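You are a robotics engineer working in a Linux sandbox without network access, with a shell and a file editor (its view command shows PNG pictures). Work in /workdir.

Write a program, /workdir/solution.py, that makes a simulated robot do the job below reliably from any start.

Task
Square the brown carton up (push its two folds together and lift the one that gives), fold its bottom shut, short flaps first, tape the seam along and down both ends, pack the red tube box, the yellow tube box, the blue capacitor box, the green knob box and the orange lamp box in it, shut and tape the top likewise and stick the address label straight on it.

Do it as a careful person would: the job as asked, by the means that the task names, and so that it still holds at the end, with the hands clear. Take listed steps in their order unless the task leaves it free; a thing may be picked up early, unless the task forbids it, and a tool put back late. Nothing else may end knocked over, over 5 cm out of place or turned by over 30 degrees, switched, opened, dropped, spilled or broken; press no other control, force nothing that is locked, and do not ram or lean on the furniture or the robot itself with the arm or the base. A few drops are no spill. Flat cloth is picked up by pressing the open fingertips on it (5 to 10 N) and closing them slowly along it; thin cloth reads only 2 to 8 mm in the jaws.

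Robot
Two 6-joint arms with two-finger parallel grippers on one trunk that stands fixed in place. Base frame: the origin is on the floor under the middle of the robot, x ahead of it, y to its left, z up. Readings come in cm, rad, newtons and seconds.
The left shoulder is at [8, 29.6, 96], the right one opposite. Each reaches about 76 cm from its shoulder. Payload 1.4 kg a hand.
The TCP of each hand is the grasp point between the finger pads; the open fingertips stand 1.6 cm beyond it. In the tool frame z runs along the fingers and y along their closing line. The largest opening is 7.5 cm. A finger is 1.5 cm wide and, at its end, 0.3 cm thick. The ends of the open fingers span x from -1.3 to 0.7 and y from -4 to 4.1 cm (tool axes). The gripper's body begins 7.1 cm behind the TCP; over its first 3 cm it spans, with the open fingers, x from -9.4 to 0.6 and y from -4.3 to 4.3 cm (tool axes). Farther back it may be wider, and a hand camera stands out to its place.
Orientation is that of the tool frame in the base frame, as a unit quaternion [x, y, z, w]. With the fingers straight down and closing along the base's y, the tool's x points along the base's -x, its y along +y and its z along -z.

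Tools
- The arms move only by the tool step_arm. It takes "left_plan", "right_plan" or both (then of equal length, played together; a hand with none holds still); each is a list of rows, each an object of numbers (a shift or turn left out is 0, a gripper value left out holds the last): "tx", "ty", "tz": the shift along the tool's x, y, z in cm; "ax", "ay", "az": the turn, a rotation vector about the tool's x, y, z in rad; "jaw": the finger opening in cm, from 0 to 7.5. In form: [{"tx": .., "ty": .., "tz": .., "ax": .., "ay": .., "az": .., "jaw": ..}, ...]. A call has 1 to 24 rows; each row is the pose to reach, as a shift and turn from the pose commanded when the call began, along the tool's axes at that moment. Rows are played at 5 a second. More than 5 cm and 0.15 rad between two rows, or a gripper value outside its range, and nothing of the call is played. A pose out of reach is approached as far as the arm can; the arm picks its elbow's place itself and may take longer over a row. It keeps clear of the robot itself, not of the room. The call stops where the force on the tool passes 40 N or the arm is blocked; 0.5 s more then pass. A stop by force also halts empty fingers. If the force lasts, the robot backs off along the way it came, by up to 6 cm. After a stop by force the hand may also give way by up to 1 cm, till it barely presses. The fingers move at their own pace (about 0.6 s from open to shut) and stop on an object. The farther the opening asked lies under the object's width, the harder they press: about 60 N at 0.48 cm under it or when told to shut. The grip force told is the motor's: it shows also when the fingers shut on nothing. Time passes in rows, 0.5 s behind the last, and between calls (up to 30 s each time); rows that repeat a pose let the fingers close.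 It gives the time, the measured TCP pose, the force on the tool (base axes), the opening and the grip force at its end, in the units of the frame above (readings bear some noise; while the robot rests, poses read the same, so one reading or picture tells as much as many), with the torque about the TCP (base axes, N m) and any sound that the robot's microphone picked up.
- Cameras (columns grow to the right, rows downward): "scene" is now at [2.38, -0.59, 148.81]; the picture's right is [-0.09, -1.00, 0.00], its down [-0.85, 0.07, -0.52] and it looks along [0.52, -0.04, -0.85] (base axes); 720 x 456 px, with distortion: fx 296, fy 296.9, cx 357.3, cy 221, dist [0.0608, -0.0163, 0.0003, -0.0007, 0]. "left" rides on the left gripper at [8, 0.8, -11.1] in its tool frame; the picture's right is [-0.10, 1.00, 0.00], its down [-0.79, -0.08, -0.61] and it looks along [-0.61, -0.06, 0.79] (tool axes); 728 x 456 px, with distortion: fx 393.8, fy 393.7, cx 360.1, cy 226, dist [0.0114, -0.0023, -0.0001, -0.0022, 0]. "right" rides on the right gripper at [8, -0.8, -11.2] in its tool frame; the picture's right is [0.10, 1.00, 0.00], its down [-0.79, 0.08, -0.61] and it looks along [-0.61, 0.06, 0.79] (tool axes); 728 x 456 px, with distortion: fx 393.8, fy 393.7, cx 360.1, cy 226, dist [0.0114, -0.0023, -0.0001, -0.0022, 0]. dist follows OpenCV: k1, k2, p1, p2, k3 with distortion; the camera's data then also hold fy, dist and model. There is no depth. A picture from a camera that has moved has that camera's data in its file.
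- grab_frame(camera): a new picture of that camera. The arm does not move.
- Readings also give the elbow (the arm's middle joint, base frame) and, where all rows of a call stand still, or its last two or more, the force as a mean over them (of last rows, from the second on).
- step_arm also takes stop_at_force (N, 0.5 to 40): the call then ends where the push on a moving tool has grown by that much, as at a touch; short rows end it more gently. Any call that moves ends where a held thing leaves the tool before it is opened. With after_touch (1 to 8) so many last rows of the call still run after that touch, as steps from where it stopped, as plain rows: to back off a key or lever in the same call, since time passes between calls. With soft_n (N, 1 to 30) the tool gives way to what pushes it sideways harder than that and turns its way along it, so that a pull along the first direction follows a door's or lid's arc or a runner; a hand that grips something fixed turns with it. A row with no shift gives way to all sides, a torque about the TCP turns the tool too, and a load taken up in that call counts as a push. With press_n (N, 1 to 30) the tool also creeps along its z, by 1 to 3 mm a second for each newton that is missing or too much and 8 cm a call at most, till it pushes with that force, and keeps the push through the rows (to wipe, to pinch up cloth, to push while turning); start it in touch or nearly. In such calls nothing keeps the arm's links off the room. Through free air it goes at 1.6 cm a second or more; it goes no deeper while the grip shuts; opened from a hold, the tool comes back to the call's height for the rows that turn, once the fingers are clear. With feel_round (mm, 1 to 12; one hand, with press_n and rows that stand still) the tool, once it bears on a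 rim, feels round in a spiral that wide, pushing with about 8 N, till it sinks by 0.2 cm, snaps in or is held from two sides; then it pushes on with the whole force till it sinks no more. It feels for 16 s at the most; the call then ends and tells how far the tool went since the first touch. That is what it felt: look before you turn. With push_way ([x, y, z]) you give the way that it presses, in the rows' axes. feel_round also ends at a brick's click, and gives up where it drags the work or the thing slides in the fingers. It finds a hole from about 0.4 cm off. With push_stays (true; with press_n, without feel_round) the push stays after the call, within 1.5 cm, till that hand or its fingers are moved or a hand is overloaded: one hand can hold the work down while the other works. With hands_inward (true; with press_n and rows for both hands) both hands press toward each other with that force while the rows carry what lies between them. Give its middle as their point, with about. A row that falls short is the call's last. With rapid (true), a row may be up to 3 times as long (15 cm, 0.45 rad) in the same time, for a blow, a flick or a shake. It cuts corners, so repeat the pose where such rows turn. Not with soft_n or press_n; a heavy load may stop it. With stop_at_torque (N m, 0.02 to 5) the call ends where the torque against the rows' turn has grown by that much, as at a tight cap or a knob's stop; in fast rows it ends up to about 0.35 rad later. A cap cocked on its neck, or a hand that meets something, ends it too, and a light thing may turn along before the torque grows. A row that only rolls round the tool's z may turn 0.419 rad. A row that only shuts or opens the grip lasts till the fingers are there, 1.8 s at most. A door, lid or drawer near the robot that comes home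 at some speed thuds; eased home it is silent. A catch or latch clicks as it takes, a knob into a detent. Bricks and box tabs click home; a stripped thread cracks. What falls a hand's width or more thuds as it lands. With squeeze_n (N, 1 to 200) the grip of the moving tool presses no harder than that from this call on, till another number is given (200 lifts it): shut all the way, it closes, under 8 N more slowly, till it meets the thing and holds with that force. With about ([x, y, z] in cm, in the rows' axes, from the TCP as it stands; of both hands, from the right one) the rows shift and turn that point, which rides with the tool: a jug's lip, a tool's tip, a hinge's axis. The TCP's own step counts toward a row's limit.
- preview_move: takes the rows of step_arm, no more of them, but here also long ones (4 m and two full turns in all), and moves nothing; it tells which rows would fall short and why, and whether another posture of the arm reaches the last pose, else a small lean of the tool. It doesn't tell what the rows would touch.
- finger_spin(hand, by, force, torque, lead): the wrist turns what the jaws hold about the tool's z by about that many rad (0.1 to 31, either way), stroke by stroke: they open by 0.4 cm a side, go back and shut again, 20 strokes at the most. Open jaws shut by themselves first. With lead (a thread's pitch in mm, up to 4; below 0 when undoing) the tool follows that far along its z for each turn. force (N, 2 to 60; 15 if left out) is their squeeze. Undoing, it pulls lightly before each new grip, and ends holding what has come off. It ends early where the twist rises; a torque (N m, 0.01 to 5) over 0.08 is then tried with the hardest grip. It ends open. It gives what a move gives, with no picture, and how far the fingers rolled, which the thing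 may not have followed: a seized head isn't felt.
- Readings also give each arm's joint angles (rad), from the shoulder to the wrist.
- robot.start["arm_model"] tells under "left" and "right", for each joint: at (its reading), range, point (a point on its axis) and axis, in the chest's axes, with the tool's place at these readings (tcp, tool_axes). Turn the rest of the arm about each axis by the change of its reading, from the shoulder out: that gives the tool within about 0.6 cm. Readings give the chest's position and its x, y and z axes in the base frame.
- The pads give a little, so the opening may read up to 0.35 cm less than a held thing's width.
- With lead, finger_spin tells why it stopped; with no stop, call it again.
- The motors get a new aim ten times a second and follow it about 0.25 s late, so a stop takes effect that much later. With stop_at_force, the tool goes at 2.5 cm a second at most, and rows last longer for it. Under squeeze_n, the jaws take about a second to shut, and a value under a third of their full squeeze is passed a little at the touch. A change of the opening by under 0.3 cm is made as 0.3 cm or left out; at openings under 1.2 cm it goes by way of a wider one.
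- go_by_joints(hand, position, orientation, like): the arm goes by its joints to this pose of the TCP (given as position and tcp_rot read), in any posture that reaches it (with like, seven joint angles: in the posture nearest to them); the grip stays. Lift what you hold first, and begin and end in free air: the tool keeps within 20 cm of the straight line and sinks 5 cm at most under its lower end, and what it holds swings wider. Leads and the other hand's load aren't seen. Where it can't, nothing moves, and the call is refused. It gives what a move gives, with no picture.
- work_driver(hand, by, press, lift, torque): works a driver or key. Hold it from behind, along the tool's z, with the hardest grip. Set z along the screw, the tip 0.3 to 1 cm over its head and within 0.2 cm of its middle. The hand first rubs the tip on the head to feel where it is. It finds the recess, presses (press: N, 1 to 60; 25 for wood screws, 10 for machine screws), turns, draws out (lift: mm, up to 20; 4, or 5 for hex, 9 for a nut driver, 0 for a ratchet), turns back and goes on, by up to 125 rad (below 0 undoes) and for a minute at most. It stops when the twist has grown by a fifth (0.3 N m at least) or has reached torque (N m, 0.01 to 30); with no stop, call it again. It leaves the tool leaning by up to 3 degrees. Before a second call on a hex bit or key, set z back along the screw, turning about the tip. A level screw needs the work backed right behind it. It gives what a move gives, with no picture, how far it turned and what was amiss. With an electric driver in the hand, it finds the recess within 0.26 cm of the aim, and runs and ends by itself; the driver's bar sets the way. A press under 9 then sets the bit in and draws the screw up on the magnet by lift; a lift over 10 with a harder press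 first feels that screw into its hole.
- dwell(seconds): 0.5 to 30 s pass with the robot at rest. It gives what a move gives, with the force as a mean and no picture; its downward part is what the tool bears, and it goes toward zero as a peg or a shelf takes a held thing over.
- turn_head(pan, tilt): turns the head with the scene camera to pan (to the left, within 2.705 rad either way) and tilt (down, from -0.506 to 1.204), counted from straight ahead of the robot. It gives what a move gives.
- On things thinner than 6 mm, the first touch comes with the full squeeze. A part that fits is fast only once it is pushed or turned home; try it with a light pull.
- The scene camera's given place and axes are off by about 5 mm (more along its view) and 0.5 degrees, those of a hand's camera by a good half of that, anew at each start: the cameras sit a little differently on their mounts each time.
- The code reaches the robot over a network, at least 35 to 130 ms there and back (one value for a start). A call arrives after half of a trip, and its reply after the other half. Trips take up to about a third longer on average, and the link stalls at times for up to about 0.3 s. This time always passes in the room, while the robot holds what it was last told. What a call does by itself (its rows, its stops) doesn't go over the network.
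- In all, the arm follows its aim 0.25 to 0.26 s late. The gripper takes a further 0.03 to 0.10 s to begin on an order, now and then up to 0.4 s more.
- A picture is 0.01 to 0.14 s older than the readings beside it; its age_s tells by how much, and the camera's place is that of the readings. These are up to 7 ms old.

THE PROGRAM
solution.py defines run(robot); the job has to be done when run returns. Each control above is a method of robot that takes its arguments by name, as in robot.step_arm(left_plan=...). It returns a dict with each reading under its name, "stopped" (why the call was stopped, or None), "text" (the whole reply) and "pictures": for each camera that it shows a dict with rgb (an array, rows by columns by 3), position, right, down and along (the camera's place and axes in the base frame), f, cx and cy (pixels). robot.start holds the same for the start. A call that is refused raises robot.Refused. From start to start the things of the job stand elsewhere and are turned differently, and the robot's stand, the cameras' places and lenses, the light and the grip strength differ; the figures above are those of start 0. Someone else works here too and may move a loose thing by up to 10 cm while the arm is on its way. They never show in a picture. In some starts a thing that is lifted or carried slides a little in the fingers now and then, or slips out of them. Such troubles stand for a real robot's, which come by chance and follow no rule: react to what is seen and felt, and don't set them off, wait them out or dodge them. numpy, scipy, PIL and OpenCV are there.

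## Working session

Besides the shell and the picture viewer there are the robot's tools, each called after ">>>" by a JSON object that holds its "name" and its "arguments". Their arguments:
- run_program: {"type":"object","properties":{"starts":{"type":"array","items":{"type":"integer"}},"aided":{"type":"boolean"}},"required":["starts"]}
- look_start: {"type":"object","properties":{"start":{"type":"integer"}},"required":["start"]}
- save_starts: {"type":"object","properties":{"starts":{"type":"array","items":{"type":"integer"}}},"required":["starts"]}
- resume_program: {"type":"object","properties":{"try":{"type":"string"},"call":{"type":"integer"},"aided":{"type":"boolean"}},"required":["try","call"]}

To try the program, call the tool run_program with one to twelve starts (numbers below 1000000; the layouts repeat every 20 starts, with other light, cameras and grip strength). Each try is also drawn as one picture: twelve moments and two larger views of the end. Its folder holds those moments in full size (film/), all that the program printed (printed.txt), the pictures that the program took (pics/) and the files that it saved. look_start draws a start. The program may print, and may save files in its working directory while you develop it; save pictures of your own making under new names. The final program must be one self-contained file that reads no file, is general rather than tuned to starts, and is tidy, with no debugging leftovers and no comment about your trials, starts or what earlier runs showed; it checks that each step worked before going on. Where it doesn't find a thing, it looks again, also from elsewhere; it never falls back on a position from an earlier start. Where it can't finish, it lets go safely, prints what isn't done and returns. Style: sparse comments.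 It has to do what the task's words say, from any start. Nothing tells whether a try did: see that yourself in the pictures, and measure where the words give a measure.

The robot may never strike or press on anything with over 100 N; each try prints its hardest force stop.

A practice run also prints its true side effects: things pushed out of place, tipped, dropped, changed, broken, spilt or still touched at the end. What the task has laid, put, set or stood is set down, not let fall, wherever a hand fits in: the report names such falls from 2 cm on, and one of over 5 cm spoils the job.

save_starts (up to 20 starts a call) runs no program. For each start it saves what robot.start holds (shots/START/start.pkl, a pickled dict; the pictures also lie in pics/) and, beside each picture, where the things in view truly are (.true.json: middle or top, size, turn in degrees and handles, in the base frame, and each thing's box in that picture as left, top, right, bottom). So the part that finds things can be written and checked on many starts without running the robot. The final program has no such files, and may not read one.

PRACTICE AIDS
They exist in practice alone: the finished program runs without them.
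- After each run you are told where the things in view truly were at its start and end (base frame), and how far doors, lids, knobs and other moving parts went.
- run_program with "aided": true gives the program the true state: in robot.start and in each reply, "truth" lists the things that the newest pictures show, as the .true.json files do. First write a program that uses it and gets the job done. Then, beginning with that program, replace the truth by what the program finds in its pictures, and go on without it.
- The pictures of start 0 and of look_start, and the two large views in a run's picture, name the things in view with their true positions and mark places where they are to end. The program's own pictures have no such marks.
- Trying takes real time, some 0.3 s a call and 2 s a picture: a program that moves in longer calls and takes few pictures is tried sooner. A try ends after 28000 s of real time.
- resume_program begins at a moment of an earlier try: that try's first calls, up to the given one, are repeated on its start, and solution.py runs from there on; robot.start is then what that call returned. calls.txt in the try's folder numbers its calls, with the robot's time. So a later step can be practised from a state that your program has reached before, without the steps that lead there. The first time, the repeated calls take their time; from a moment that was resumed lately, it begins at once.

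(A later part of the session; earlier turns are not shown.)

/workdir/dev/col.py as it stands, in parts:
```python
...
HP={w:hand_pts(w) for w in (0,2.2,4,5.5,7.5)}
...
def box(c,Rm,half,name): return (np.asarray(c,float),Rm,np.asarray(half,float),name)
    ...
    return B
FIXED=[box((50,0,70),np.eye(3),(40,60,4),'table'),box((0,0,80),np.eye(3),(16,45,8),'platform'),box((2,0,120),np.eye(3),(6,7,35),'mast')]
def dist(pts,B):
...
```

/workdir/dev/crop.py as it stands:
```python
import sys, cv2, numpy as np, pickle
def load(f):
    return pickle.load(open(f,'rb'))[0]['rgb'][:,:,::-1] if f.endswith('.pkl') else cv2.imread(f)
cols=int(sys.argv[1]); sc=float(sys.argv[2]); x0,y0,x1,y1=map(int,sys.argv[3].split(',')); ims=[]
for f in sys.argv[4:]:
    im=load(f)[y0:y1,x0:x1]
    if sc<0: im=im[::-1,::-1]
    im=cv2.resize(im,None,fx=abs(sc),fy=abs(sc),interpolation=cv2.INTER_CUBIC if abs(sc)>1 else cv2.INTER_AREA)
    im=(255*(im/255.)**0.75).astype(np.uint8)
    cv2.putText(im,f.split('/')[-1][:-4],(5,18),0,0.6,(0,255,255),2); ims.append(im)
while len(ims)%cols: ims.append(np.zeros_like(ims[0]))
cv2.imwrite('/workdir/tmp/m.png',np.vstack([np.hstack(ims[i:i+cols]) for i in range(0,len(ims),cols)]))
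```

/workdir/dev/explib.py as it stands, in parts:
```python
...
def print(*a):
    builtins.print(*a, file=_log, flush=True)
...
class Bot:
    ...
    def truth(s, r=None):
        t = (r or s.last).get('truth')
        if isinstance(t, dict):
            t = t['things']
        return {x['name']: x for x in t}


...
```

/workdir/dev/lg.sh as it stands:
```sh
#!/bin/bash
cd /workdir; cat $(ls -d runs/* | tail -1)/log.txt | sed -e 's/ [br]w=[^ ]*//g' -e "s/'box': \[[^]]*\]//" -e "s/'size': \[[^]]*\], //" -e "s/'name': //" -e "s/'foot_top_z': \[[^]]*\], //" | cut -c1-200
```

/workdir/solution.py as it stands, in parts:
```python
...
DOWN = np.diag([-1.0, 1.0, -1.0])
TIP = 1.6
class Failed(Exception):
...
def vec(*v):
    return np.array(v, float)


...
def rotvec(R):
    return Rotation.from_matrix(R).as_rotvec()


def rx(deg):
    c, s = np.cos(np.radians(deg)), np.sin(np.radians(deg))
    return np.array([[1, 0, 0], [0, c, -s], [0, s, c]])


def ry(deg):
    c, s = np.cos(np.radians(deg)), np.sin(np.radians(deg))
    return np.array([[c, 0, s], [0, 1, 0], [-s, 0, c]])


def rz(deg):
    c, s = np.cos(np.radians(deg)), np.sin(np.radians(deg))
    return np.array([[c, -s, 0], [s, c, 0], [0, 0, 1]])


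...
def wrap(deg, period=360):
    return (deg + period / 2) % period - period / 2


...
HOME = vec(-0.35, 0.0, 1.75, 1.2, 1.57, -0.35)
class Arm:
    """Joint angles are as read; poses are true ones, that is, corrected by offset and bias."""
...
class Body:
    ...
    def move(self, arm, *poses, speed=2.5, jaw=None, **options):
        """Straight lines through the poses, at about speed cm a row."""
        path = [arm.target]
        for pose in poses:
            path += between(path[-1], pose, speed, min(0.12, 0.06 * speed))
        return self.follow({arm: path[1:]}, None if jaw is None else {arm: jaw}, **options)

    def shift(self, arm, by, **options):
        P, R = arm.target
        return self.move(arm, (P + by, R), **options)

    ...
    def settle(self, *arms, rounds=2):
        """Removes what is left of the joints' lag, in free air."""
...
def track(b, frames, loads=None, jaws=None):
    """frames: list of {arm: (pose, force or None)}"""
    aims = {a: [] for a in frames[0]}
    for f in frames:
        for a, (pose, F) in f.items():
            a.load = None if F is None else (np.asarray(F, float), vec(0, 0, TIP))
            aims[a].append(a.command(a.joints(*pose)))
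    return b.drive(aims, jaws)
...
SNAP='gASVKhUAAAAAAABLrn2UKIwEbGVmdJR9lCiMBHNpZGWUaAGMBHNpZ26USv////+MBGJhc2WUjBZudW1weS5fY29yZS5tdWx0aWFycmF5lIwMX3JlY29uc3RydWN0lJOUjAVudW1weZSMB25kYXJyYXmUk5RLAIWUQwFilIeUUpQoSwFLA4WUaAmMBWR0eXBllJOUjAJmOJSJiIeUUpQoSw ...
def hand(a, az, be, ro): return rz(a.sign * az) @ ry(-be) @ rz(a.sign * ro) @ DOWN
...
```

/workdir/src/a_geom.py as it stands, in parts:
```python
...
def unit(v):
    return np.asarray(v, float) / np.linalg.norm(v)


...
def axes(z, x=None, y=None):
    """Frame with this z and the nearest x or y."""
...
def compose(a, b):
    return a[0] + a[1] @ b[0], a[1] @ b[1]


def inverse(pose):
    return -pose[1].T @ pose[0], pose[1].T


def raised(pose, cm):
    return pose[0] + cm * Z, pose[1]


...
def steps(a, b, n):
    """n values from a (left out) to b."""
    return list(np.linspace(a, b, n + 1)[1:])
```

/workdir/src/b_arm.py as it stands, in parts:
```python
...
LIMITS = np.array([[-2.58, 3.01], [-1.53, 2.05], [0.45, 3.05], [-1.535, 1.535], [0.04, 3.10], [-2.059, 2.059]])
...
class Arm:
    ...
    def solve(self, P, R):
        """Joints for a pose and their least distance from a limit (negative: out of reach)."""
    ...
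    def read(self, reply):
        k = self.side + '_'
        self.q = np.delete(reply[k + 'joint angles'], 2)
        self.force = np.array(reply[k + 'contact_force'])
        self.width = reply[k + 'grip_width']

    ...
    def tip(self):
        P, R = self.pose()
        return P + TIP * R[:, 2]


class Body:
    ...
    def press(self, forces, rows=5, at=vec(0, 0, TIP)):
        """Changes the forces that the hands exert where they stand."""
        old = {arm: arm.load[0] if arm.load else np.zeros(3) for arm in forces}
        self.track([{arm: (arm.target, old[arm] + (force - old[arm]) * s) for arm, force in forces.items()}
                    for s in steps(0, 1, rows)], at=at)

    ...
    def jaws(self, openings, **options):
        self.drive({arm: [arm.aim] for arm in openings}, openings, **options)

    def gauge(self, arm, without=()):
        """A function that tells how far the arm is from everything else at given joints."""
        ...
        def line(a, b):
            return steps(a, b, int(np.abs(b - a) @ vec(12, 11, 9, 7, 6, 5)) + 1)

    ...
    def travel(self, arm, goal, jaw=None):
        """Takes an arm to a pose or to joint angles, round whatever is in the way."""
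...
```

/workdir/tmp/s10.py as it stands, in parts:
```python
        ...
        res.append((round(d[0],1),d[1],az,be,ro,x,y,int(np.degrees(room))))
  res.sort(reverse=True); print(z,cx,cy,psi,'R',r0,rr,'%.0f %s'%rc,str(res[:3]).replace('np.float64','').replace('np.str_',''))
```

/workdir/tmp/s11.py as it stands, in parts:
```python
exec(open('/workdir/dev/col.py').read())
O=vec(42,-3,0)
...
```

```bash
cd /workdir && cat > tmp/s12.py <<'E'
exec(open('/workdir/dev/col.py').read())
FIXED=[box((50,0,70),np.eye(3),(40,60,4),'table'),box((0,0,80),np.eye(3),(17,45,8),'platform')]
H=HP[0][0]
def off(Q,depth):
    p=(H[:,:3]-[0,0,1.6])@Q.T; k=p[:,2]-H[:,3]<depth
    return (H[k,3]-p[k,0]).max()
ns=range(20,-121,-20)
print(list(ns))
for a in (R,L):
  res=[]
  for az in range(0,91,15):
   for be in (20,30,40,50):
    for ro in range(-180,180,30):
        # wall normal = +x for off(); hand comes from bearing n+k*az
      for k in (-1,1):
        Q0=rz(180+k*az)@ry(-be)@rz(ro)@DOWN; o=off(Q0,2.5)
        if o>1.0 or (k==1 and az==0): continue
        ms=[]
        for n in ns:
            m=99
            for O in (vec(44,-3,90),vec(40,-3,90),vec(44,-3,82),vec(40,-3,82)):
              for h,d in ((8.8,8.5),(12.4,5.5)):
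                W=rz(n+(180 if a is L else 0)); q,room=a.solve(*tip(O+W@[h+o,-d,0],W@Q0)); m=min(m,room)
            ms.append(int(max(-9,np.degrees(m))))
        res.append((min(ms[:5]),min(ms[2:]),k*az,be,ro,round(o,1),ms))
  for key in (0,1):
    print(a.side,key)
    for r in sorted(res,key=lambda r:-r[key])[:7]: print('  ',str(r[2:]).replace('np.float64',''))
E
time python3 tmp/s12.py
```

```text
[20, 0, -20, -40, -60, -80, -100, -120]
right 0
   (0, 20, -180, (0.3), [-9, -9, -9, -9, 6, 25, -6, -9])
   (0, 20, -150, (0.4), [-9, -9, -9, -9, 2, 23, 25, -9])
   (0, 20, -120, (0.4), [-9, -9, -9, -9, -1, 21, 37, 22])
   (0, 20, -90, (0.3), [-9, -9, -9, -9, -1, 20, 36, 36])
   (0, 20, 90, (0.3), [-9, -9, -9, -9, -9, -9, -9, 7])
   (0, 20, 120, (0.4), [-9, -9, -9, -9, -9, -9, -9, -9])
   (0, 20, 150, (0.4), [-9, -9, -9, -9, 10, -5, -9, -9])
right 1
   (-75, 40, 0, (0.7), [-9, -9, 23, 49, 31, 23, 23, 34])
   (-75, 40, -30, (0.7), [-9, -9, 14, 48, 33, 21, 19, 15])
   (-75, 50, 0, (0.6), [-9, -9, 31, 42, 22, 13, 15, 31])
   (-90, 20, 0, (0.9), [-9, -9, 9, 31, 41, 45, 39, 29])
   (-90, 30, -30, (1.0), [-9, -9, 21, 45, 40, 32, 31, 1])
   (0, 20, -180, (0.3), [-9, -9, -9, -9, 6, 25, -6, -9])
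   (0, 20, -150, (0.4), [-9, -9, -9, -9, 2, 23, 25, -9])
left 0
   (-15, 40, -30, (0.6), [38, 37, 27, 27, 39, 10, -9, -9])
   (-15, 40, 0, (0.8), [39, 34, 26, 30, 47, 22, -9, -9])
   (-30, 40, 0, (0.8), [42, 30, 26, 35, 35, -5, -9, -9])
   (0, 40, 0, (0.7), [24, 41, 30, 28, 41, 41, -9, -9])
   (0, 40, -30, (0.7), [22, 45, 32, 27, 36, 30, 4, -9])
   (0, 30, -60, (0.8), [21, 41, 40, 34, 27, 0, -9, -9])
   (-30, 30, -30, (0.9), [43, 42, 35, 39, 21, -5, -9, -9])
left 1
   (45, 50, 0, (0.6), [-9, -7, 28, 31, 27, 36, 54, 37])
   (30, 50, -30, (0.8), [-9, 15, 39, 26, 23, 35, 45, 20])
   (45, 40, 0, (0.8), [-9, 1, 34, 38, 36, 46, 51, 16])
   (60, 40, 0, (0.8), [-9, -9, 15, 46, 41, 46, 56, 32])
   (60, 50, 0, (0.6), [-9, -9, 7, 39, 32, 36, 49, 51])
   (30, 50, 0, (0.6), [-9, 10, 38, 23, 25, 39, 48, 5])
   (45, 40, 30, (0.3), [-9, -9, 5, 34, 34, 47, 47, 0])
real	0m2.368s
user	0m2.438s
sys	0m0.048s
```

```bash
cd /workdir && cat > tmp/s13.py <<'E'
exec(open('/workdir/dev/col.py').read())
ps=range(-210,121,15); print('   ',''.join('%4d'%p for p in ps))
for cx,z in ((42,91),(46,91),(42,82)):
 for be in (70,78,85):
  for a in (L,R):
    s=''
    for p in ps:
        q,room=a.solve(*tip(vec(cx,-a.sign*12.4,z),ry(p)@rx(a.sign*be)@rz(-a.sign*90)@DOWN)); j=np.argmin(np.minimum(q-LIMITS[:,0],LIMITS[:,1]-q))+1
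        s+='%4d'%np.degrees(room) if room>0 else '  q%d'%j
    if a is L: print(cx,z,be); print('   ',s)
print('fixed axis, roll only')
for cx,z in ((42,91),(42,82)):
 for dx,dz in ((0,-12),(12,0),(12,-12),(20,0),(20,-12),(0,0)):
    a=L; s=''
    for p in ps:
        Q=ry(p)@rx(a.sign*90)@rz(-a.sign*90)@DOWN; u=unit([np.tan(np.radians(dx)),a.sign,np.tan(np.radians(dz))])
        q,room=a.solve(*tip(vec(cx,-a.sign*12.4,z),axes(u,y=Q[:,1]))); j=np.argmin(np.minimum(q-LIMITS[:,0],LIMITS[:,1]-q))+1
        s+='%4d'%np.degrees(room) if room>0 else '  q%d'%j
    print(cx,z,dx,dz); print('   ',s)
E
python3 tmp/s13.py
```

```text
    -210-195-180-165-150-135-120-105 -90 -75 -60 -45 -30 -15   0  15  30  45  60  75  90 105 120
42 91 70
      q4  q4  q4  q4  q4  q4  q4  q4  q4  15  16  16  16  17  17  18  15   0  q4  q4  q4  q4  q4
42 91 78
      q4  q4  q4  q4  q4  q4  q4  q4   3   7   8   8   8   9   9  10  10   3  q4  q4  q4  q4  q4
42 91 85
      q4  q4  q4  q4  q4  q4  q4  q4   1   1   1   1   2   2   2   3   3   3  q4  q4  q4  q4  q4
46 91 70
      q4  q4  q4  q4  q4  q4  q4  q4   6  16  16  16  16  17  17  18   8  q4  q4  q4  q4  q4  q4
46 91 78
      q4  q4  q4  q4  q4  q4  q4  q4   8   8   8   8   8   9   9  10  10  q4  q4  q4  q4  q4  q4
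46 91 85
      q4  q4  q4  q4  q4  q4  q4  q4   1   1   1   1   2   2   2   3   3  q4  q4  q4  q4  q4  q4
42 82 70
      q4  q4  q4  q4  q4  q4  q4  q4  q4   5  16  16  16  17  17  18  18  11  q4  q4  q4  q4  q4
42 82 78
      q4  q4  q4  q4  q4  q4  q4  q4  q4   7   8   8   8   9   9  10  10  11   0  q4  q4  q4  q4
42 82 85
      q4  q4  q4  q4  q4  q4  q4  q4  q4   1   1   1   2   2   2   3   3   4   1  q4  q4  q4  q4
fixed axis, roll only
42 91 0 -12
       2   9   9   9   9   9   9   9   9   9   9   9   9   9   9   9   7  q6  q6  q6  q6  q6  q6
42 91 12 0
       1   4   6   7   8   7   7   5   3   1  q6  q6  q6  q6  q6  q6  q6  q4  q4  q4  q4  q4  q4
42 91 12 -12
      16  16  15  15  14  14  14  13  13  13  13  13  13   3  q6  q6  q6  q6  q6  q6  q6   4  16
42 91 20 0
      q4   0   2   3   4   3   2   1  q4  q4  q4  q6  q6  q6  q6  q6  q6  q4  q4  q4  q4  q4  q4
42 91 20 -12
      24  24  23  22  21  20  20  19  19  19  19  16   2  q6  q6  q6  q6  q6  q6  q6   5  19  22
42 91 0 0
      q4  q6  q6  q6  q4  q4  q4  q4  q4  q4  q4  q4  q4  q4  q4  q4  q4  q4  q4  q4  q4  q4  q4
42 82 0 -12
       2   9   9   9   9   9   9   9   9   9   9   9   9   9   9   9   7  q6  q6  q6  q6  q6  q6
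42 82 12 0
      q4  q4  q4  q4  q4  q4  q4  q4  q4  q4  q4  q6  q6  q6  q6  q6  q6  q4  q4  q4  q4  q4  q4
42 82 12 -12
      16  16  15  15  14  14  14  13  13  13  13  13  13   3  q6  q6  q6  q6  q6  q6  q6   4  16
42 82 20 0
      q4  q4  q4  q4  q4  q4  q4  q4  q4  q4  q4  q4  q6  q6  q6  q6  q4  q4  q4  q4  q4  q4  q4
42 82 20 -12
      18  21  23  22  21  20  20  19  19  19  19  16   2  q6  q6  q6  q6  q6  q6  q6   4   6  10
42 82 0 0
      q6  q6  q6  q6  q4  q4  q4  q4  q4  q4  q4  q4  q4  q4  q4  q4  q4  q4  q4  q4  q4  q4  q4
```

```bash
cd /workdir && cat > src/d_job.py <<'E'


# ---------------------------------------------------------------- the job

LONG, SHORT, FLAP = 12.2, 8.6, 8.5
MIDDLE = {'lying': 82.7, 'inverted': 87.6, 'upright': 79.4}
ROLLER, GUN_WEIGHT = vec(14.15, -5.05, 0), vec(3, 0, 0)
GUN_BALLS = np.array([[4, 1, 0, 5.6], [10.5, -3.8, 0, 2.8], [14, -4.4, 0, 3]] + [[x, -1.7, 0, 1.8] for x in (-14, -11, -8)])
TAPING_GRIP = vec(-3.9, -1.7, -0.4), ry(-15) @ rz(180) @ DOWN
TURNING_GRIP = vec(-5.5, -1.7, -0.3), ry(-20) @ DOWN


class Carton:
    """Its frame has x across and y along the seam, and stands at the height of the upper hinges."""

    def __init__(self, stance, x, y, yaw):
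        self.stance, self.x, self.y, self.yaw = stance, x, y, yaw

    @property
    def middle(self):
        return vec(self.x, self.y, MIDDLE[self.stance])

    @property
    def frame(self):
        return self.middle + 5.05 * Z, rz(self.yaw)

    def at(self, point, R):
        return compose(self.frame, tip(point, R))

    def push(self, point, R, force):
        return self.at(point, R), rz(self.yaw) @ force

    def toward(self, other, share):
        x, y, yaw = vec(self.x, self.y, self.yaw) * (1 - share) + vec(other.x, other.y, other.yaw) * share
        return Carton(self.stance, x, y, yaw)


class Job:
    def __init__(self, body, sight):
        self.body, self.sight = body, sight
        self.left, self.right = self.arms = body.arms
        self.carton = None
        self.flaps_up = False
        self.bench = vec(42, 0)

    def best(self, arm, ways, without=()):
        """Index of the list of poses that is best within reach and clear of the room."""
        clearance = self.body.gauge(arm, without)

        def score(way):
            solved = [arm.solve(*pose) for pose in way]
            reach = np.degrees(min(room for _, room in solved)) / 8
            return reach - 100 if reach < 0.3 else min(reach, *(clearance(q) for q, _ in solved)) + 0.05 * reach
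        return int(np.argmax([score(way) for way in ways]))

    def rest(self, *arms):
        for arm in arms or self.arms:
            self.body.travel(arm, HOME)

    def look(self):
        self.place(self.sight.carton(self.carton))
        return self.carton

    def place(self, carton):
        """Notes where the carton is, also as an obstacle."""
        self.carton, W = carton, rz(carton.yaw)
        if carton.stance == 'lying':
            self.body.room['carton'] = carton.middle, W, vec(13.6, LONG + 1, SHORT)
        else:
            top = carton.frame[0][2] + (FLAP if self.flaps_up else 0.2)
            self.body.room['carton'] = vec(carton.x, carton.y, TABLE), W, vec(SHORT, LONG, top - TABLE)

    # ---- moving the carton

    def slide(self, goal):
        """Takes the carton between both open hands and slides it."""
        body, start = self.body, self.carton
        depth = -3.5 if start.stance == 'inverted' else -2.5
        grips = {}
        for arm in self.arms:
            options = [ry(pitch) @ rx(arm.sign * lean) @ rz(roll) @ DOWN
                       for roll in (-90, 90) for lean in (45, 35) for pitch in (0, -8)]
            point = vec(0, -arm.sign * (LONG + 3), depth)
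            grips[arm] = options[self.best(arm, [[c.at(point, R) for c in (start, goal)] for R in options], ['carton'])]

        def hands(carton, gap, force=0, up=0):
            return {arm: carton.push(vec(0, -arm.sign * (LONG + 0.2 + gap), depth + up), R, arm.sign * force * Y)
                    for arm, R in grips.items()}
        for arm, (pose, _) in hands(start, 4, up=4).items():
            body.travel(arm, pose, jaw=6)
        n = 3 + int(np.linalg.norm(goal.middle - start.middle) + abs(goal.yaw - start.yaw) / 3)
        body.track([hands(start, g, up=max(0, 2 * g - 4)) for g in steps(4, 0, 8)] + [hands(start, 0, f) for f in steps(0, 8, 4)]
                   + [hands(start.toward(goal, s), 0, 8) for s in steps(0, 1, n)]
                   + [hands(goal, 0, f) for f in steps(8, 0, 4)] + [hands(goal, g, up=g) for g in steps(0, 4, 5)])
        self.place(goal)

    def spin(self, by, aim):
        """One clockwise stroke with a fingertip at each of two opposite corners."""
        body, start = self.body, self.carton
        normal = wrap(start.yaw + 67, 90) - 67
        wall, half = (SHORT, LONG) if abs(wrap(normal - start.yaw, 180)) < 45 else (LONG, SHORT)
        by = min(by, normal + 117)
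        drift = vec(*aim, 0) - vec(start.x, start.y, 0)
        drift *= min(1, by / 25 / max(np.linalg.norm(drift), 0.1))
        goal = Carton(start.stance, start.x + drift[0], start.y + drift[1], start.yaw - by)

        def pose(arm, R, share, gap=0, up=0):
            frame = start.toward(goal, share).frame[0], rz(normal - by * share)
            return compose(frame, tip(vec(arm.sign * (wall + 0.7 + gap), -arm.sign * (half - 3.2), up - 2.5), R))
        options = {self.right: [rz(a) @ ry(-b) @ rz(c) @ DOWN for a, b, c in ((105, 45, 0), (105, 40, -30), (90, 30, -30))],
                   self.left: [rz(a) @ ry(-b) @ rz(c) @ DOWN for a, b, c in ((45, 45, 0), (60, 40, 0), (30, 50, -30), (45, 40, 30))]}
        grips = {arm: Rs[self.best(arm, [[pose(arm, R, s, 1) for s in (0, 0.25, 0.5, 0.75, 1)] for R in Rs], ['carton'])]
                 for arm, Rs in options.items()}

        def hands(*args):
            return {arm: (pose(arm, R, *args), None) for arm, R in grips.items()}
        for arm, (P, _) in hands(0, 2.5, 5).items():
            body.travel(arm, P, jaw=0)
        body.track([hands(0, 2.5, z) for z in steps(5, 0, 4)] + [hands(0, g) for g in steps(2.5, 0, 4)]
                   + [hands(s) for s in steps(0, 1, 2 + int(by / 3.5))]
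                   + [hands(1, g) for g in steps(0, 2, 3)] + [hands(1, 2, z) for z in steps(0, 5, 4)])
        self.place(goal)

    def turn_round(self, yaw):
        """Half a turn on the table, ending near this yaw."""
        left = 180 + wrap(self.carton.yaw - yaw, 180)
        for _ in range(7):
            before = self.carton.yaw
            self.spin(left, self.bench)
            left -= wrap(before - self.look().yaw + 0 - 45, 180) + 45
            if left < 7:
                self.carton.yaw = wrap(self.carton.yaw, 180)
                return
        raise Failed('the carton does not turn')

    def tumble(self, goal, pitch, grip):
        """Lifts the carton between both hands at grip (ahead of, above its middle) and rolls it by pitch."""
        body, start = self.body, self.carton
        first = -30 - pitch / 2
        ends = (start.middle + rz(start.yaw) @ vec(grip[0], 0, grip[1]),
                goal.middle + rz(goal.yaw) @ ry(pitch) @ vec(grip[0], 0, grip[1]))
        high = max(ends[0][2], ends[1][2]) + (4.5 if 'inverted' in (start.stance, goal.stance) else 4)

        def hands(share, gap=0, force=0, z=None, up=0, weight=0):
            W, point = rz(start.yaw + (goal.yaw - start.yaw) * share), ends[0] + (ends[1] - ends[0]) * share
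            point[2] = (point[2] if z is None else z) + up
            return {arm: (tip(point - arm.sign * (LONG + 0.2 + gap) * W[:, 1],
                              W @ ry(first + pitch * share) @ rx(arm.sign * 78) @ rz(-arm.sign * 90) @ DOWN),
                          arm.sign * force * W[:, 1] + weight * Z) for arm in self.arms}
        for arm, (pose, _) in hands(0, 3.5, up=4).items():
            body.travel(arm, pose, jaw=4.5)
        body.track([hands(0, g, up=max(0, 2 * g - 3)) for g in steps(3.5, 0, 10)] + [hands(0, 0, f) for f in steps(0, 10, 6)])
        body.track([hands(np.clip((s - 0.12) / 0.76, 0, 1), 0, 10, weight=1.3,
                          z=np.interp(s, [0, 0.28, 0.72, 1], [ends[0][2], high, high, ends[1][2] + 1])) for s in steps(0, 1, 38)]
                   + [hands(1, 0, 10, up=u, weight=1.3 * u) for u in steps(1, -0.3, 5)])
        body.track([hands(1, 0, f, up=-0.3) for f in steps(10, 0, 5)] + [hands(1, g, up=max(0, 2 * g - 3)) for g in steps(0, 3.5, 7)])
        self.place(goal)

    # ---- flaps

    def bend_short_flaps(self, angle):
        body, c = self.body, self.carton

        def hands(a, out=0, radius=6.5):
            s, k = np.sin(np.radians(a)), np.cos(np.radians(a))
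            return {arm: (c.at(vec(0, -arm.sign * (LONG - 0.1 - radius * s + (0.4 + out) * k), radius * k + (0.4 + out) * s - 0.35),
                               ry(-5) @ rx(arm.sign * np.interp(a, [0, 90], [60, 35])) @ rz(arm.sign * 90) @ DOWN), None)
                    for arm in self.arms}
        for arm, (pose, _) in hands(0, 4).items():
            body.travel(arm, pose, jaw=0)
        body.track([hands(a) for a in steps(-25, angle, 25) + [angle] * 3 + steps(angle, 70, 8)] + [hands(70, out) for out in steps(0, 7, 4)])

    def ramp(self, side, angle, up=0, y=5.8, force=0):
        """The left hand's belly on the edge of the near (+1) or far (-1) long flap, which it folds by bearing down."""
        arm = self.left
        R = (arm.hand(85, np.interp(angle, [10, 50, 90], [42, 58, 72]), -90) if side > 0
             else arm.hand(90, 70, np.interp(angle, [20, 60], [62, 72])))
        edge = R @ vec(-7.8, -2.1 * np.sign(R[2, 1]), -7.1)
        a = np.radians(angle)
        slope = min(np.arctan2(edge[2], side * edge[0]), np.pi / 2 - a)
        point = vec(side * (FLAP * np.sin(a) - SHORT - 3.2 * np.cos(slope)), y, FLAP * np.cos(a) + 0.2 + up - 3.2 * np.sin(slope))
        way = vec(side * np.sin(slope) * np.interp(angle, [20, 50], [1, 0.3]), 0, -np.cos(slope))
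        return self.carton.push(point, R, force * 4.4 / np.sin(slope + max(a, 0.175)) * way)

    def fold(self, side, first, last):
        self.body.track([{self.left: self.ramp(side, a, force=min(1, 0.3 + a / 14))}
                         for a in np.linspace(first, last, int((last - first) / 4) + 1)])

    def shut(self):
        """Folds the long flaps over the short ones and leaves the left hand on the seam."""
        body, c, left, right = self.body, self.carton, self.left, self.right
        R = ry(-5) @ rx(42) @ rz(-90) @ DOWN
        body.travel(left, self.ramp(-1, 0, 4, y=16)[0], jaw=0)
        body.travel(right, c.at(vec(-2.5, -6, 10), R), jaw=0)
        body.move(right, c.at(vec(-3, 6.5, 7), R))
        body.track([{right: c.push(vec(-3, 6.5, z), R, -np.interp(z, [-0.8, 3], [3.5, 0]) * Z)} for z in steps(7, -0.8, 10)])
        body.move(left, self.ramp(-1, 0, 3)[0], self.ramp(-1, 0, 0.3)[0], speed=1.2)
        self.fold(-1, 0, 52)
        body.move(right, c.at(vec(-3.5, 6.5, 2.5), R), c.at(vec(-3.5, -15, 4), ry(-8) @ R))
        self.fold(-1, 52, 90)
        R = right.hand(70, 50)
        body.move(right, c.at(vec(3, -6, 4), R))
        body.track([{right: c.push(vec(3, -6, z), R, -np.interp(z, [0.4, 2], [10, 0]) * Z)} for z in steps(4, 0.4, 7)])
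        body.move(left, self.ramp(-1, 90, 3)[0], self.ramp(-1, 90, 5, y=16)[0])
        body.travel(left, self.ramp(1, 0, 3, y=16)[0])
        body.move(left, self.ramp(1, 0, 3)[0], self.ramp(1, 0, 0.3)[0], speed=1.2)
        self.fold(1, 0, 90)
        self.hold()
        body.shift(right, vec(0, -5, 6), speed=1.2)
        self.flaps_up = False
        self.place(c)

    def hold(self):
        self.body.press({self.left: -13 * Z}, at=vec(-3.5, 0, -1.5))

    def let_go(self):
        self.body.press({self.left: 0 * Z}, 3, at=vec(-3.5, 0, -1.5))
        self.body.shift(self.left, rz(self.carton.yaw) @ vec(0, 3, 4))

    # ---- tape

    def take_gun(self, grip):
        body, arm = self.body, self.right
        gun = self.sight.thing('gun')
        body.travel(arm, raised(compose(gun, grip), 9), jaw=5.5)
        gun = self.sight.thing('gun', arm)
        pose = compose(gun, grip)
        body.move(arm, raised(pose, 4), speed=1.2)
        body.settle(arm)
        body.move(arm, pose, speed=1)
        body.jaws({arm: 0})
        self.hold_gun(grip)
        body.shift(arm, 8 * Z, speed=1.2)
        self.hold_gun(self.sight.gun_grip(grip))
        return gun

    def hold_gun(self, grip):
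        P, R = inverse(grip)
        self.grip = grip
        self.right.weight = 4 * Z, P + R @ GUN_WEIGHT
        self.right.held = np.c_[P + GUN_BALLS[:, :3] @ R.T, GUN_BALLS[:, 3]]

    def lay_gun(self, gun):
        body, arm = self.body, self.right
        body.travel(arm, raised(compose(gun, self.grip), 8))
        self.hold_gun(self.sight.gun_grip(self.grip))
        pose = compose(gun, self.grip)
        body.move(arm, raised(pose, 1.5), speed=1.2)
        body.settle(arm)
        body.move(arm, pose, speed=0.5)
        arm.weight, arm.held = None, arm.held[:0]
        body.move(arm, pose)
        body.jaws({arm: 5.5})
        body.shift(arm, 8 * Z)

    def gun_at(self, y, z, tilt, ahead=0, up=0):
        """The right hand's pose and force with the roller at (y, z) in the seam's plane."""
        R = rx(-tilt) @ np.column_stack([-Z, -Y, -X])
        gun = compose(self.carton.frame, (vec(0, y, z + 0.2) - R @ ROLLER, R))
        return compose(gun, self.grip), rz(self.carton.yaw) @ vec(0, ahead, up)

    def roll(self, start, *legs):
        points = [start]
        for point, rows in legs:
            points += steps(points[-1], point, rows)
        self.body.heard = ''
        self.body.track([{self.right: self.gun_at(*p)} for p in points[1:]], at=compose(inverse(self.grip), (ROLLER, DOWN))[0])
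        return 'rip' in self.body.heard

    def strip(self):
        """Tape from halfway up the right end, over the edge and past the middle of the seam."""
        body, wall = self.body, -LONG - 1.2
        body.travel(self.right, self.gun_at(wall - 5, -4, 0)[0])
        self.hold_gun(self.sight.gun_grip(self.grip))
        body.move(self.right, self.gun_at(wall - 1.5, -5.5, 5)[0], speed=1)
        body.settle(self.right)
        on_end = self.roll((wall - 1.5, -5.5, 5, 0, 0), ((wall, -5.5, 5, 0, 0), 4), ((wall, -5.5, 5, 7.5, 0), 6),
                           ((wall, -5, 5, 7, 1), 2), ((wall, -1.2, 5, 6.5, 1), 7))
        self.roll((wall, -1.2, 5, 6.5, 1), ((wall, -0.8, 5, 1, 0), 4), ((wall, 1.7, 5, 0, 0), 5), ((wall + 2.2, 1.7, 10, 0, 0), 4))
        on_top = self.roll((wall + 2.2, 1.7, 10, 0, 0), ((wall + 2.4, 1.2, 12, 0.5, -8.5), 5), ((wall + 4, 1.2, 15, 1.3, -8.5), 3),
                           ((1, 1.2, 15, 1.3, -8.5), 14))
        self.let_go()
        self.body.travel(self.left, HOME)
        self.roll((1, 1.2, 15, 1.3, -8.5), ((4, 1.2, 15, 1.3, -8.5), 5), ((4, 1.2, 15, 0, 0), 4), ((4, 4, 10, 0, 0), 3), ((-10, 12, 0, 0, 0), 8))
        return on_end and on_top
E
cat > dev/devlib.py <<'E'


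# ---- dev helpers
import pickle, builtins, base64, traceback
np.set_printoptions(precision=2, suppress=True, linewidth=170)
_log = open('log.txt', 'w')
def log(*a):
    builtins.print(*a, file=_log, flush=True)
class Spy:
    def __init__(s, robot, n=0):
        s.r, s.n, s.start, s.Refused = robot, n, robot.start, robot.Refused
        s.truth = {}; s.seen = {}; s.last = robot.start; s.eat(robot.start)
    def eat(s, r):
        t = r.get('truth')
        if t:
            t = t['things'] if isinstance(t, dict) else t
            s.seen = {x['name']: x for x in t}; s.truth.update(s.seen)
    def __getattr__(s, k):
        if k.startswith('__'): raise AttributeError(k)
        def f(**kw):
            r = getattr(s.r, k)(**kw); s.n += 1; s.eat(r); s.last = r
            if r.get('stopped'): log('#%d STOP' % s.n, k, r['stopped'])
            h = [l for l in r.get('text', '').split('\n') if 'heard' in l]
            if h: log('#%d' % s.n, *h)
            return r
        return f
def show(b, *arms, tag=''):
    for a in arms:
        P, R = a.pose(); P1, R1 = a.target
        log('#%d' % b.robot.n, tag, a.side[0].upper(), 'tip', a.tip.round(1), 'err', (a.tip - P1 - TIP * R1[:, 2]).round(1), np.degrees(rotvec(R @ R1.T)).round(0), 'f', a.force.round(0), 'w %.2f' % a.width)
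_np = [0]
def pic(b, cam, name=None):
    r = b.robot.grab_frame(camera=cam); p = r['pictures'][cam]; _np[0] += 1
    pickle.dump((p, r.get('truth'), {a.side: (a.q, (a.offset, a.bias), a.width) for a in b.arms}), open((name or 'p%03d_%s' % (b.robot.n, cam)) + '.pkl', 'wb'))
    return p
def angles(b, tag=''):
    t = b.robot.seen; c = t.get('brown carton')
    log('  ', tag, 'CARTON', c and (c['centre'], c['yaw'], c['tilt']), ' '.join('%s=%.0f' % (''.join(w[0] for w in n.split()[2:]), x['now']) for n, x in sorted(t.items()) if 'now' in x))
def cstate(b, tag='', name=None, cam='scene'):
    pic(b, cam, name); angles(b, tag)
OFF10 = {'left': np.radians([0.3, 0, -0.4, -2.4, 2.0, -0.7]), 'right': np.radians([0.25, 0, -0.2, 2.0, 0.7, 5.8])}
BIAS10 = {'left': vec(-1.3, -0.42, -0.1), 'right': vec(0.7, -0.32, -0.25)}
NAMES = {'gun': 'red tape gun', 'label': 'address label', 'red': 'red tube box', 'yellow': 'yellow tube box', 'blue': 'blue capacitor box', 'green': 'green knob box', 'orange': 'orange lamp box'}
class TruthSight:
    def __init__(s, body): s.body = body
    def carton(s, g):
        b = s.body; pic(b, 'scene'); t = b.robot.seen; c = t.get('brown carton'); i = t.get('brown carton inside')
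        angles(b)
        if not c or not i: log('carton not seen', bool(c), bool(i)); return g
        yaw = g.yaw + wrap(c['yaw'] + 90 - g.yaw, 180); p = np.array(i['top'])
        if g.stance == 'lying': p = vec(*c['centre'][:2], 0)
        log('   look', g.stance, p.round(1), yaw, 'expected', np.round([g.x, g.y, g.yaw], 1))
        return Carton(g.stance, p[0], p[1], yaw)
    def thing(s, name, arm=None):
        b = s.body; pic(b, arm.side if arm else 'scene'); t = b.robot.truth[NAMES[name]]
        log('   ', name, t['centre'], t['yaw'], t['tilt'], NAMES[name] in b.robot.seen)
        return np.array(t['centre']), rz(t['yaw'] + (0 if name == 'gun' else 90))
    def gun_grip(s, grip):
        b = s.body; pic(b, 'right'); g = b.robot.seen['red tape gun']; P, Q = b.right.pose()
        c, h = Q.T @ (g['centre'] - P), Q.T @ (np.array(g['handles'][0]) - P)
        x = unit((c - h) * [1, 0, 1]); y = grip[1].T[:, 1]; new = inverse((c, np.column_stack([x, y, np.cross(x, y)])))
        log('    grip', new[0], np.degrees(np.arctan2(x[2], abs(x[0]))).round(1), 'w', b.right.width); return new
def snap(job, name):
    b = job.body; spy = b.robot; b.robot = None
    def plain(o): return {k: v for k, v in o.__dict__.items() if not isinstance(v, (Arm, Body, TruthSight)) and k not in ('arms', 'sight', 'body')}
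    j = plain(job); j['carton'] = job.carton and job.carton.__dict__
    pickle.dump((spy.n, spy.truth, [plain(o) for o in (b, *b.arms, job.sight)], j), open('snap_%s.pkl' % name, 'wb')); b.robot = spy
    log('SNAP', name, 'call', spy.n)
def begin(robot, sight=None):
    b = Body.__new__(Body); b.robot = Spy(robot)
    if robot.start: Body.__init__(b, b.robot)
    else: b.left, b.right = b.arms = Arm('left'), Arm('right')
    job = Job(b, (sight or TruthSight)(b))
    if SNAP:
        d = pickle.loads(base64.b64decode(SNAP)); spy = b.robot; spy.n = d[0]
        if len(d) == 3:
            for a in b.arms: a.__dict__.update(d[1][a.side])
            spy.truth = {**d[2]['truth'], **spy.truth}; job.extra = d[2]
        else:
            spy.truth = {**d[1], **spy.truth}
            for o, st in zip((b, *b.arms, job.sight), d[2]): o.__dict__.update(st)
            b.robot = spy; job.__dict__.update(d[3]); c = d[3]['carton']
            job.carton = c and Carton(c['stance'], c['x'], c['y'], c['yaw'])
            if c: job.carton.__dict__.update(c)
    return job, b, b.left, b.right
def room10(b):
    b.room.update(card=(vec(83, -18, 87), ry(31), vec(1, 21, 15)), wall=(vec(50, 59, 100), np.eye(3), vec(80, 10, 60)))
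E
cat > dev/mk.sh <<'E'
#!/bin/bash
# mk.sh exp.py [snapfile]
cd /workdir; { cat src/[a-d]_*.py dev/devlib.py; if [ -n "$2" ]; then echo "SNAP='$(base64 -w0 $2)'"; else echo SNAP=None; fi; cat dev/$1; } > solution.py; python3 -m py_compile solution.py
[ -n "$2" ] && python3 dev/dry.py
E
cat > dev/dry.py <<'E'
import os,sys,traceback,pickle,time
os.chdir('/workdir/tmp')
g={'__name__':'x'}; exec(compile(open('/workdir/solution.py').read(),'/workdir/solution.py','exec'),g)
np=g['np']
class Mock:
    Refused=RuntimeError; start=pickle.load(open('/workdir/shots/10/start.pkl','rb'))
    def __getattr__(s,k): return lambda **kw:{'pictures':{kw.get('camera'):None},'stopped':None}
worst={}; near={}; rows=[0]
def where():
    st=[x for x in traceback.extract_stack() if x.filename.endswith('solution.py') and x.name not in ('drive','track','glide','move','shift','travel','joints','<listcomp>','<dictcomp>','press','fold','roll')]
    return '%s:%d %s'%(st[-1].name,st[-1].lineno,st[-1].line[:50])
def drive(s,aims,jaws=None,**o):
    n=max(map(len,aims.values())); rows[0]+=n
    for a,w in (jaws or {}).items(): a.width=max(w,2.2 if len(a.held) else 0)
    for a,qs in aims.items():
        room=s.room; f=where()
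        for name in [k for k in room if k!='carton']+['arm']:
            s.room={name:room[name]} if name!='arm' else {'far':(np.ones(3)*999,np.eye(3),np.ones(3))}
            o=s.left if a is s.right else s.right; keep=o.goal
            if name!='arm': o.goal=np.array([-2.5,-1,.5,0,1.5,0])
            c=s.gauge(a); o.goal=keep
            if name=='arm' and len(aims)>1: d=c(a.goal)
            else: d=min(c(q) for q in ([a.goal] if a.load is not None and np.any(a.load[0]) and name!='table' else qs[::2]+[a.goal]))
            if d<(1.5 if name!='table' else 0.3) and d<near.get((f,a.side,name),9): near[f,a.side,name]=d
        s.room=room
    for a in aims: a.q=a.goal.copy(); a.aim=aims[a][-1]
g['Body'].drive=drive; g['Body'].settle=lambda *a,**k:None
def joints(s,P,R):
    q,room=s.solve(P,R)
    if room<0.12:
        k=(s.side,where()); j=np.argmin(np.minimum(q-g['LIMITS'][:,0],g['LIMITS'][:,1]-q))+1
        if k not in worst or room<worst[k][0]: worst[k]=(room,j,P.round())
    return q
g['Arm'].joints=joints
for k in ('pic','cstate','angles','snap','show'): g[k]=lambda *a,**k:None
T=g['TruthSight']; T.carton=lambda s,c:c; T.gun_grip=lambda s,grip:grip
def thing(s,name,arm=None):
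    t=s.body.robot.truth.get(g['NAMES'][name]); 
    if name=='gun': return getattr(s,'gun',(np.array([50,-43,76.9]),g['rz'](65)))
    return np.array(t['centre']),g['rz'](t['yaw']+90)
T.thing=thing
t0=time.time()
try: g['run'](Mock())
except Exception: print(''.join(traceback.format_exc().splitlines(True)[-8:]))
for k,v in worst.items(): print('IK',*k,'%.0f q%d'%(np.degrees(v[0]),v[1]),v[2])
for k,v in near.items(): print('NEAR %.1f'%v,*k[::-1])
print('rows',rows[0],'%.0f s'%(time.time()-t0))
E
cat > dev/e36.py <<'E'
def run(robot):
    job, b, L, R = begin(robot); room10(b)
    job.place(Carton('inverted', 41, -3, 19)); job.hold_gun(job.extra['g']); R.load = None
    b.shift(R, vec(0, 0, 4)); b.move(R, job.gun_at(-8, 12, 0)[0])
    job.lay_gun((vec(50, -43, 76.9), rz(65))); job.rest(); job.look(); snap(job, 'parked')
    job.turn_round(0); job.rest(); job.look(); snap(job, 'turned')
E
dev/mk.sh e36.py runs/048_start10/snap_end.pkl
```

```text
NEAR -4.8 platform right run:737 b.shift(R, vec(0, 0, 4)); b.move(R, job.gun_at(-8,
NEAR -4.8 mast right run:737 b.shift(R, vec(0, 0, 4)); b.move(R, job.gun_at(-8,
NEAR -4.8 table right run:737 b.shift(R, vec(0, 0, 4)); b.move(R, job.gun_at(-8,
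NEAR -4.8 card right run:737 b.shift(R, vec(0, 0, 4)); b.move(R, job.gun_at(-8,
NEAR -4.8 wall right run:737 b.shift(R, vec(0, 0, 4)); b.move(R, job.gun_at(-8,
NEAR -1.2 table right lay_gun:608 body.move(arm, raised(pose, 1.5), speed=1.2)
NEAR -2.7 table right lay_gun:610 body.move(arm, pose, speed=0.5)
NEAR 0.0 table right lay_gun:612 body.move(arm, pose)
NEAR -0.0 table right jaws:301 self.drive({arm: [arm.aim] for arm in openings}, o
rows 464 0 s
```

```bash
cd /workdir && python3 - <<'E'
s=open('dev/dry.py').read()
s=s.replace("""keep=o.goal
            if name!='arm': o.goal=np.array([-2.5,-1,.5,0,1.5,0])
            c=s.gauge(a); o.goal=keep""","""
            if name!='arm': o.balls=lambda q:(np.full((1,3),999.),np.ones(1))
            c=s.gauge(a); o.__dict__.pop('balls',None)""")
s=s.replace("if d<(1.5 if name!='table' else 0.3)","if d<(1.5 if name!='table' else -3 if len(a.held) else 0.3)").replace("'press',","'press','jaws',")
open('dev/dry.py','w').write(s)
E
dev/mk.sh e36.py runs/048_start10/snap_end.pkl
```

```text
NEAR 0.0 table right lay_gun:612 body.move(arm, pose)
NEAR -0.0 table right lay_gun:613 body.jaws({arm: 5.5})
rows 464 0 s
```

>>> {"name": "resume_program", "arguments": {"try": "048_start10", "call": 189, "aided": true}}

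```text
start 10: the program ran to its end; ended at 444 s after 43 calls; force stops 0; side effects: none; picture: runs/049_start10/film.png
truly, at the start (base frame, cm): brown carton middle [49.0, -0.7, 74.2], turned -90.0 degrees; red tube box middle [36.5, 17.1, 76.0], turned -71.0 degrees; brown carton inside top [44.5, -0.7, 82.8], turned -90.0 degrees; yellow tube box middle [49.8, 18.7, 76.0], turned -156.0 degrees; blue capacitor box middle [56.7, 34.2, 75.5], turned 75.0 degrees; green knob box middle [59.4, 24.4, 75.6], turned -100.0 degrees; orange lamp box middle [38.5, -36.7, 75.5], turned -170.0 degrees; address label middle [68.5, 20.8, 81.5], turned -90.0 degrees; brown carton back bottom flap middle [39.6, -17.7, 75.2], turned to 0.0 degrees (shut 90.0, open 0.0); brown carton front bottom flap middle [39.6, -0.7, 74.2], turned to 0.0 degrees (shut 90.0, open 0.0); brown carton left bottom flap middle [40.0, 2.8, 74.9], turned to 0.0 degrees (shut 90.0, open 0.0); brown carton back wall middle [49.0, -17.7, 75.2], turned to 178.0 degrees (shut 90.0, open 0.0); brown carton left wall middle [49.0, 2.8, 74.9], turned to 2.0 degrees (shut 90.0, open 0.0); brown carton back top flap middle [58.4, -17.7, 75.2], turned to 0.0 degrees (shut 90.0, open 0.0); brown carton left top flap middle [58.0, 2.8, 74.9], turned to 0.0 degrees (shut 90.0, open 0.0); brown carton front top flap middle [58.4, -0.7, 74.2], turned to 0.0 degrees (shut 90.0, open 0.0)
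truly, at the end (base frame, cm): brown carton middle [50.8, 0.7, 87.6], turned 95.0 degrees; red tube box middle [36.6, 27.8, 76.0], turned -92.0 degrees; brown carton inside top [42.2, -0.1, 92.1], turned 95.0 degrees; yellow tube box middle [56.9, 22.3, 76.0], turned -165.0 degrees; blue capacitor box middle [56.7, 34.2, 75.5], turned 75.0 degrees; green knob box middle [62.1, 24.1, 75.6], turned -75.0 degrees; orange lamp box middle [38.5, -36.7, 75.5], turned -170.0 degrees; address label middle [68.5, 20.8, 81.5], turned -90.0 degrees; red tape gun middle [50.2, -43.1, 76.9], turned 64.0 degrees; brown carton left wall middle [43.3, -12.0, 87.6], turned to 88.0 degrees (shut 90.0, open 0.0); brown carton right wall middle [41.0, 12.3, 87.6], turned to 88.0 degrees (shut 90.0, open 0.0); brown carton left bottom flap middle [43.0, -7.6, 92.3], turned to 90.0 degrees (shut 90.0, open 0.0); brown carton right bottom flap middle [41.3, 8.0, 92.3], turned to 90.0 degrees (shut 90.0, open 0.0); brown carton left top flap middle [43.3, -12.0, 78.7], turned to 0.0 degrees (shut 90.0, open 0.0); brown carton right top flap middle [41.1, 12.3, 78.7], turned to -0.0 degrees (shut 90.0, open 0.0); brown carton back bottom flap middle [37.8, 0.1, 92.7], turned to 90.2 degrees (shut 90.0, open 0.0)
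truly, parts that move: brown carton back bottom flap turns from 90 (shut) to 0 (open) degrees: 0 at the start, 0 to 90.3 on the way, 90.2 at the end; brown carton front bottom flap turns from 90 (shut) to 0 (open) degrees: 0 at the start, 0 to 90.3 on the way, 90.2 at the end; brown carton left bottom flap turns from 90 (shut) to 0 (open) degrees: 0 at the start, 0 to 90 on the way, 90 at the end; brown carton back wall turns from 90 (shut) to 0 (open) degrees: 178 at the start, 92 to 178 on the way, 92 at the end; brown carton left wall turns from 90 (shut) to 0 (open) degrees: 2 at the start, 2 to 88 on the way, 88 at the end; brown carton back top flap turns from 90 (shut) to 0 (open) degrees: 0 at the start, 0 to 0.2 on the way, 0.2 at the end; brown carton left top flap turns from 90 (shut) to 0 (open) degrees: 0 at the start, 0 to 0 on the way, 0 at the end; brown carton front top flap turns from 90 (shut) to 0 (open) degrees: 0 at the start, 0 to 3.9 on the way, 0.9 at the end
```

```bash
cd /workdir && dev/lg.sh; d=$(ls -d runs/* | tail -1); cat $d/printed.txt | tail -5; python3 dev/crop.py 4 1.3 220,90,520,320 $(ls $d/pics/*scene.png | tail -8)
```

```text
#191 heard: snap
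    grip [-4.24 -1.73  0.41] 25.1 w 2.18
    CARTON ([33.0, -6.0, 87.6], -70.0, 90) fbf=90 lbf=90 ltf=0 lw=88 rbf=90 rtf=-0
   look inverted [41.2 -3.1 92.1] 20.0 expected [41 -3 19]
SNAP parked call 204
    CARTON ([33.5, 2.0, 87.6], -111.0, 90) bbf=90 fbf=90 lbf=90 ltf=0 lw=88 rbf=90 rtf=-0
   look inverted [41.6 -1.2 92.1] -21.0 expected [ 41.7  -1.3 -27. ]
    CARTON ([33.5, 2.5, 87.6], -113.0, 90) bbf=90 fbf=90 lbf=90 ltf=0 lw=88 rbf=90 rtf=-0
   look inverted [41.6 -0.8 92.1] -23.0 expected [ 41.7  -1.  -27. ]
    CARTON ([46.0, 7.7, 87.6], 153.0, 90) bbf=90 btf=0 fbf=90 lbf=90 ltf=0 lw=88 rbf=90
carton not seen True False
    CARTON ([50.8, 0.7, 87.6], 95.0, 90) bbf=90 fbf=90 lbf=90 lw=88 rbf=90 rtf=-0
   look inverted [42.2 -0.1 92.1] -175.0 expected [  42.    0. -180.]
    CARTON ([50.8, 0.7, 87.6], 95.0, 90) bbf=90 lbf=90 ltf=0 lw=88 rbf=90 rtf=-0
   look inverted [42.2 -0.1 92.1] 5.0 expected [42.2 -0.1  5. ]
SNAP turned call 232
```

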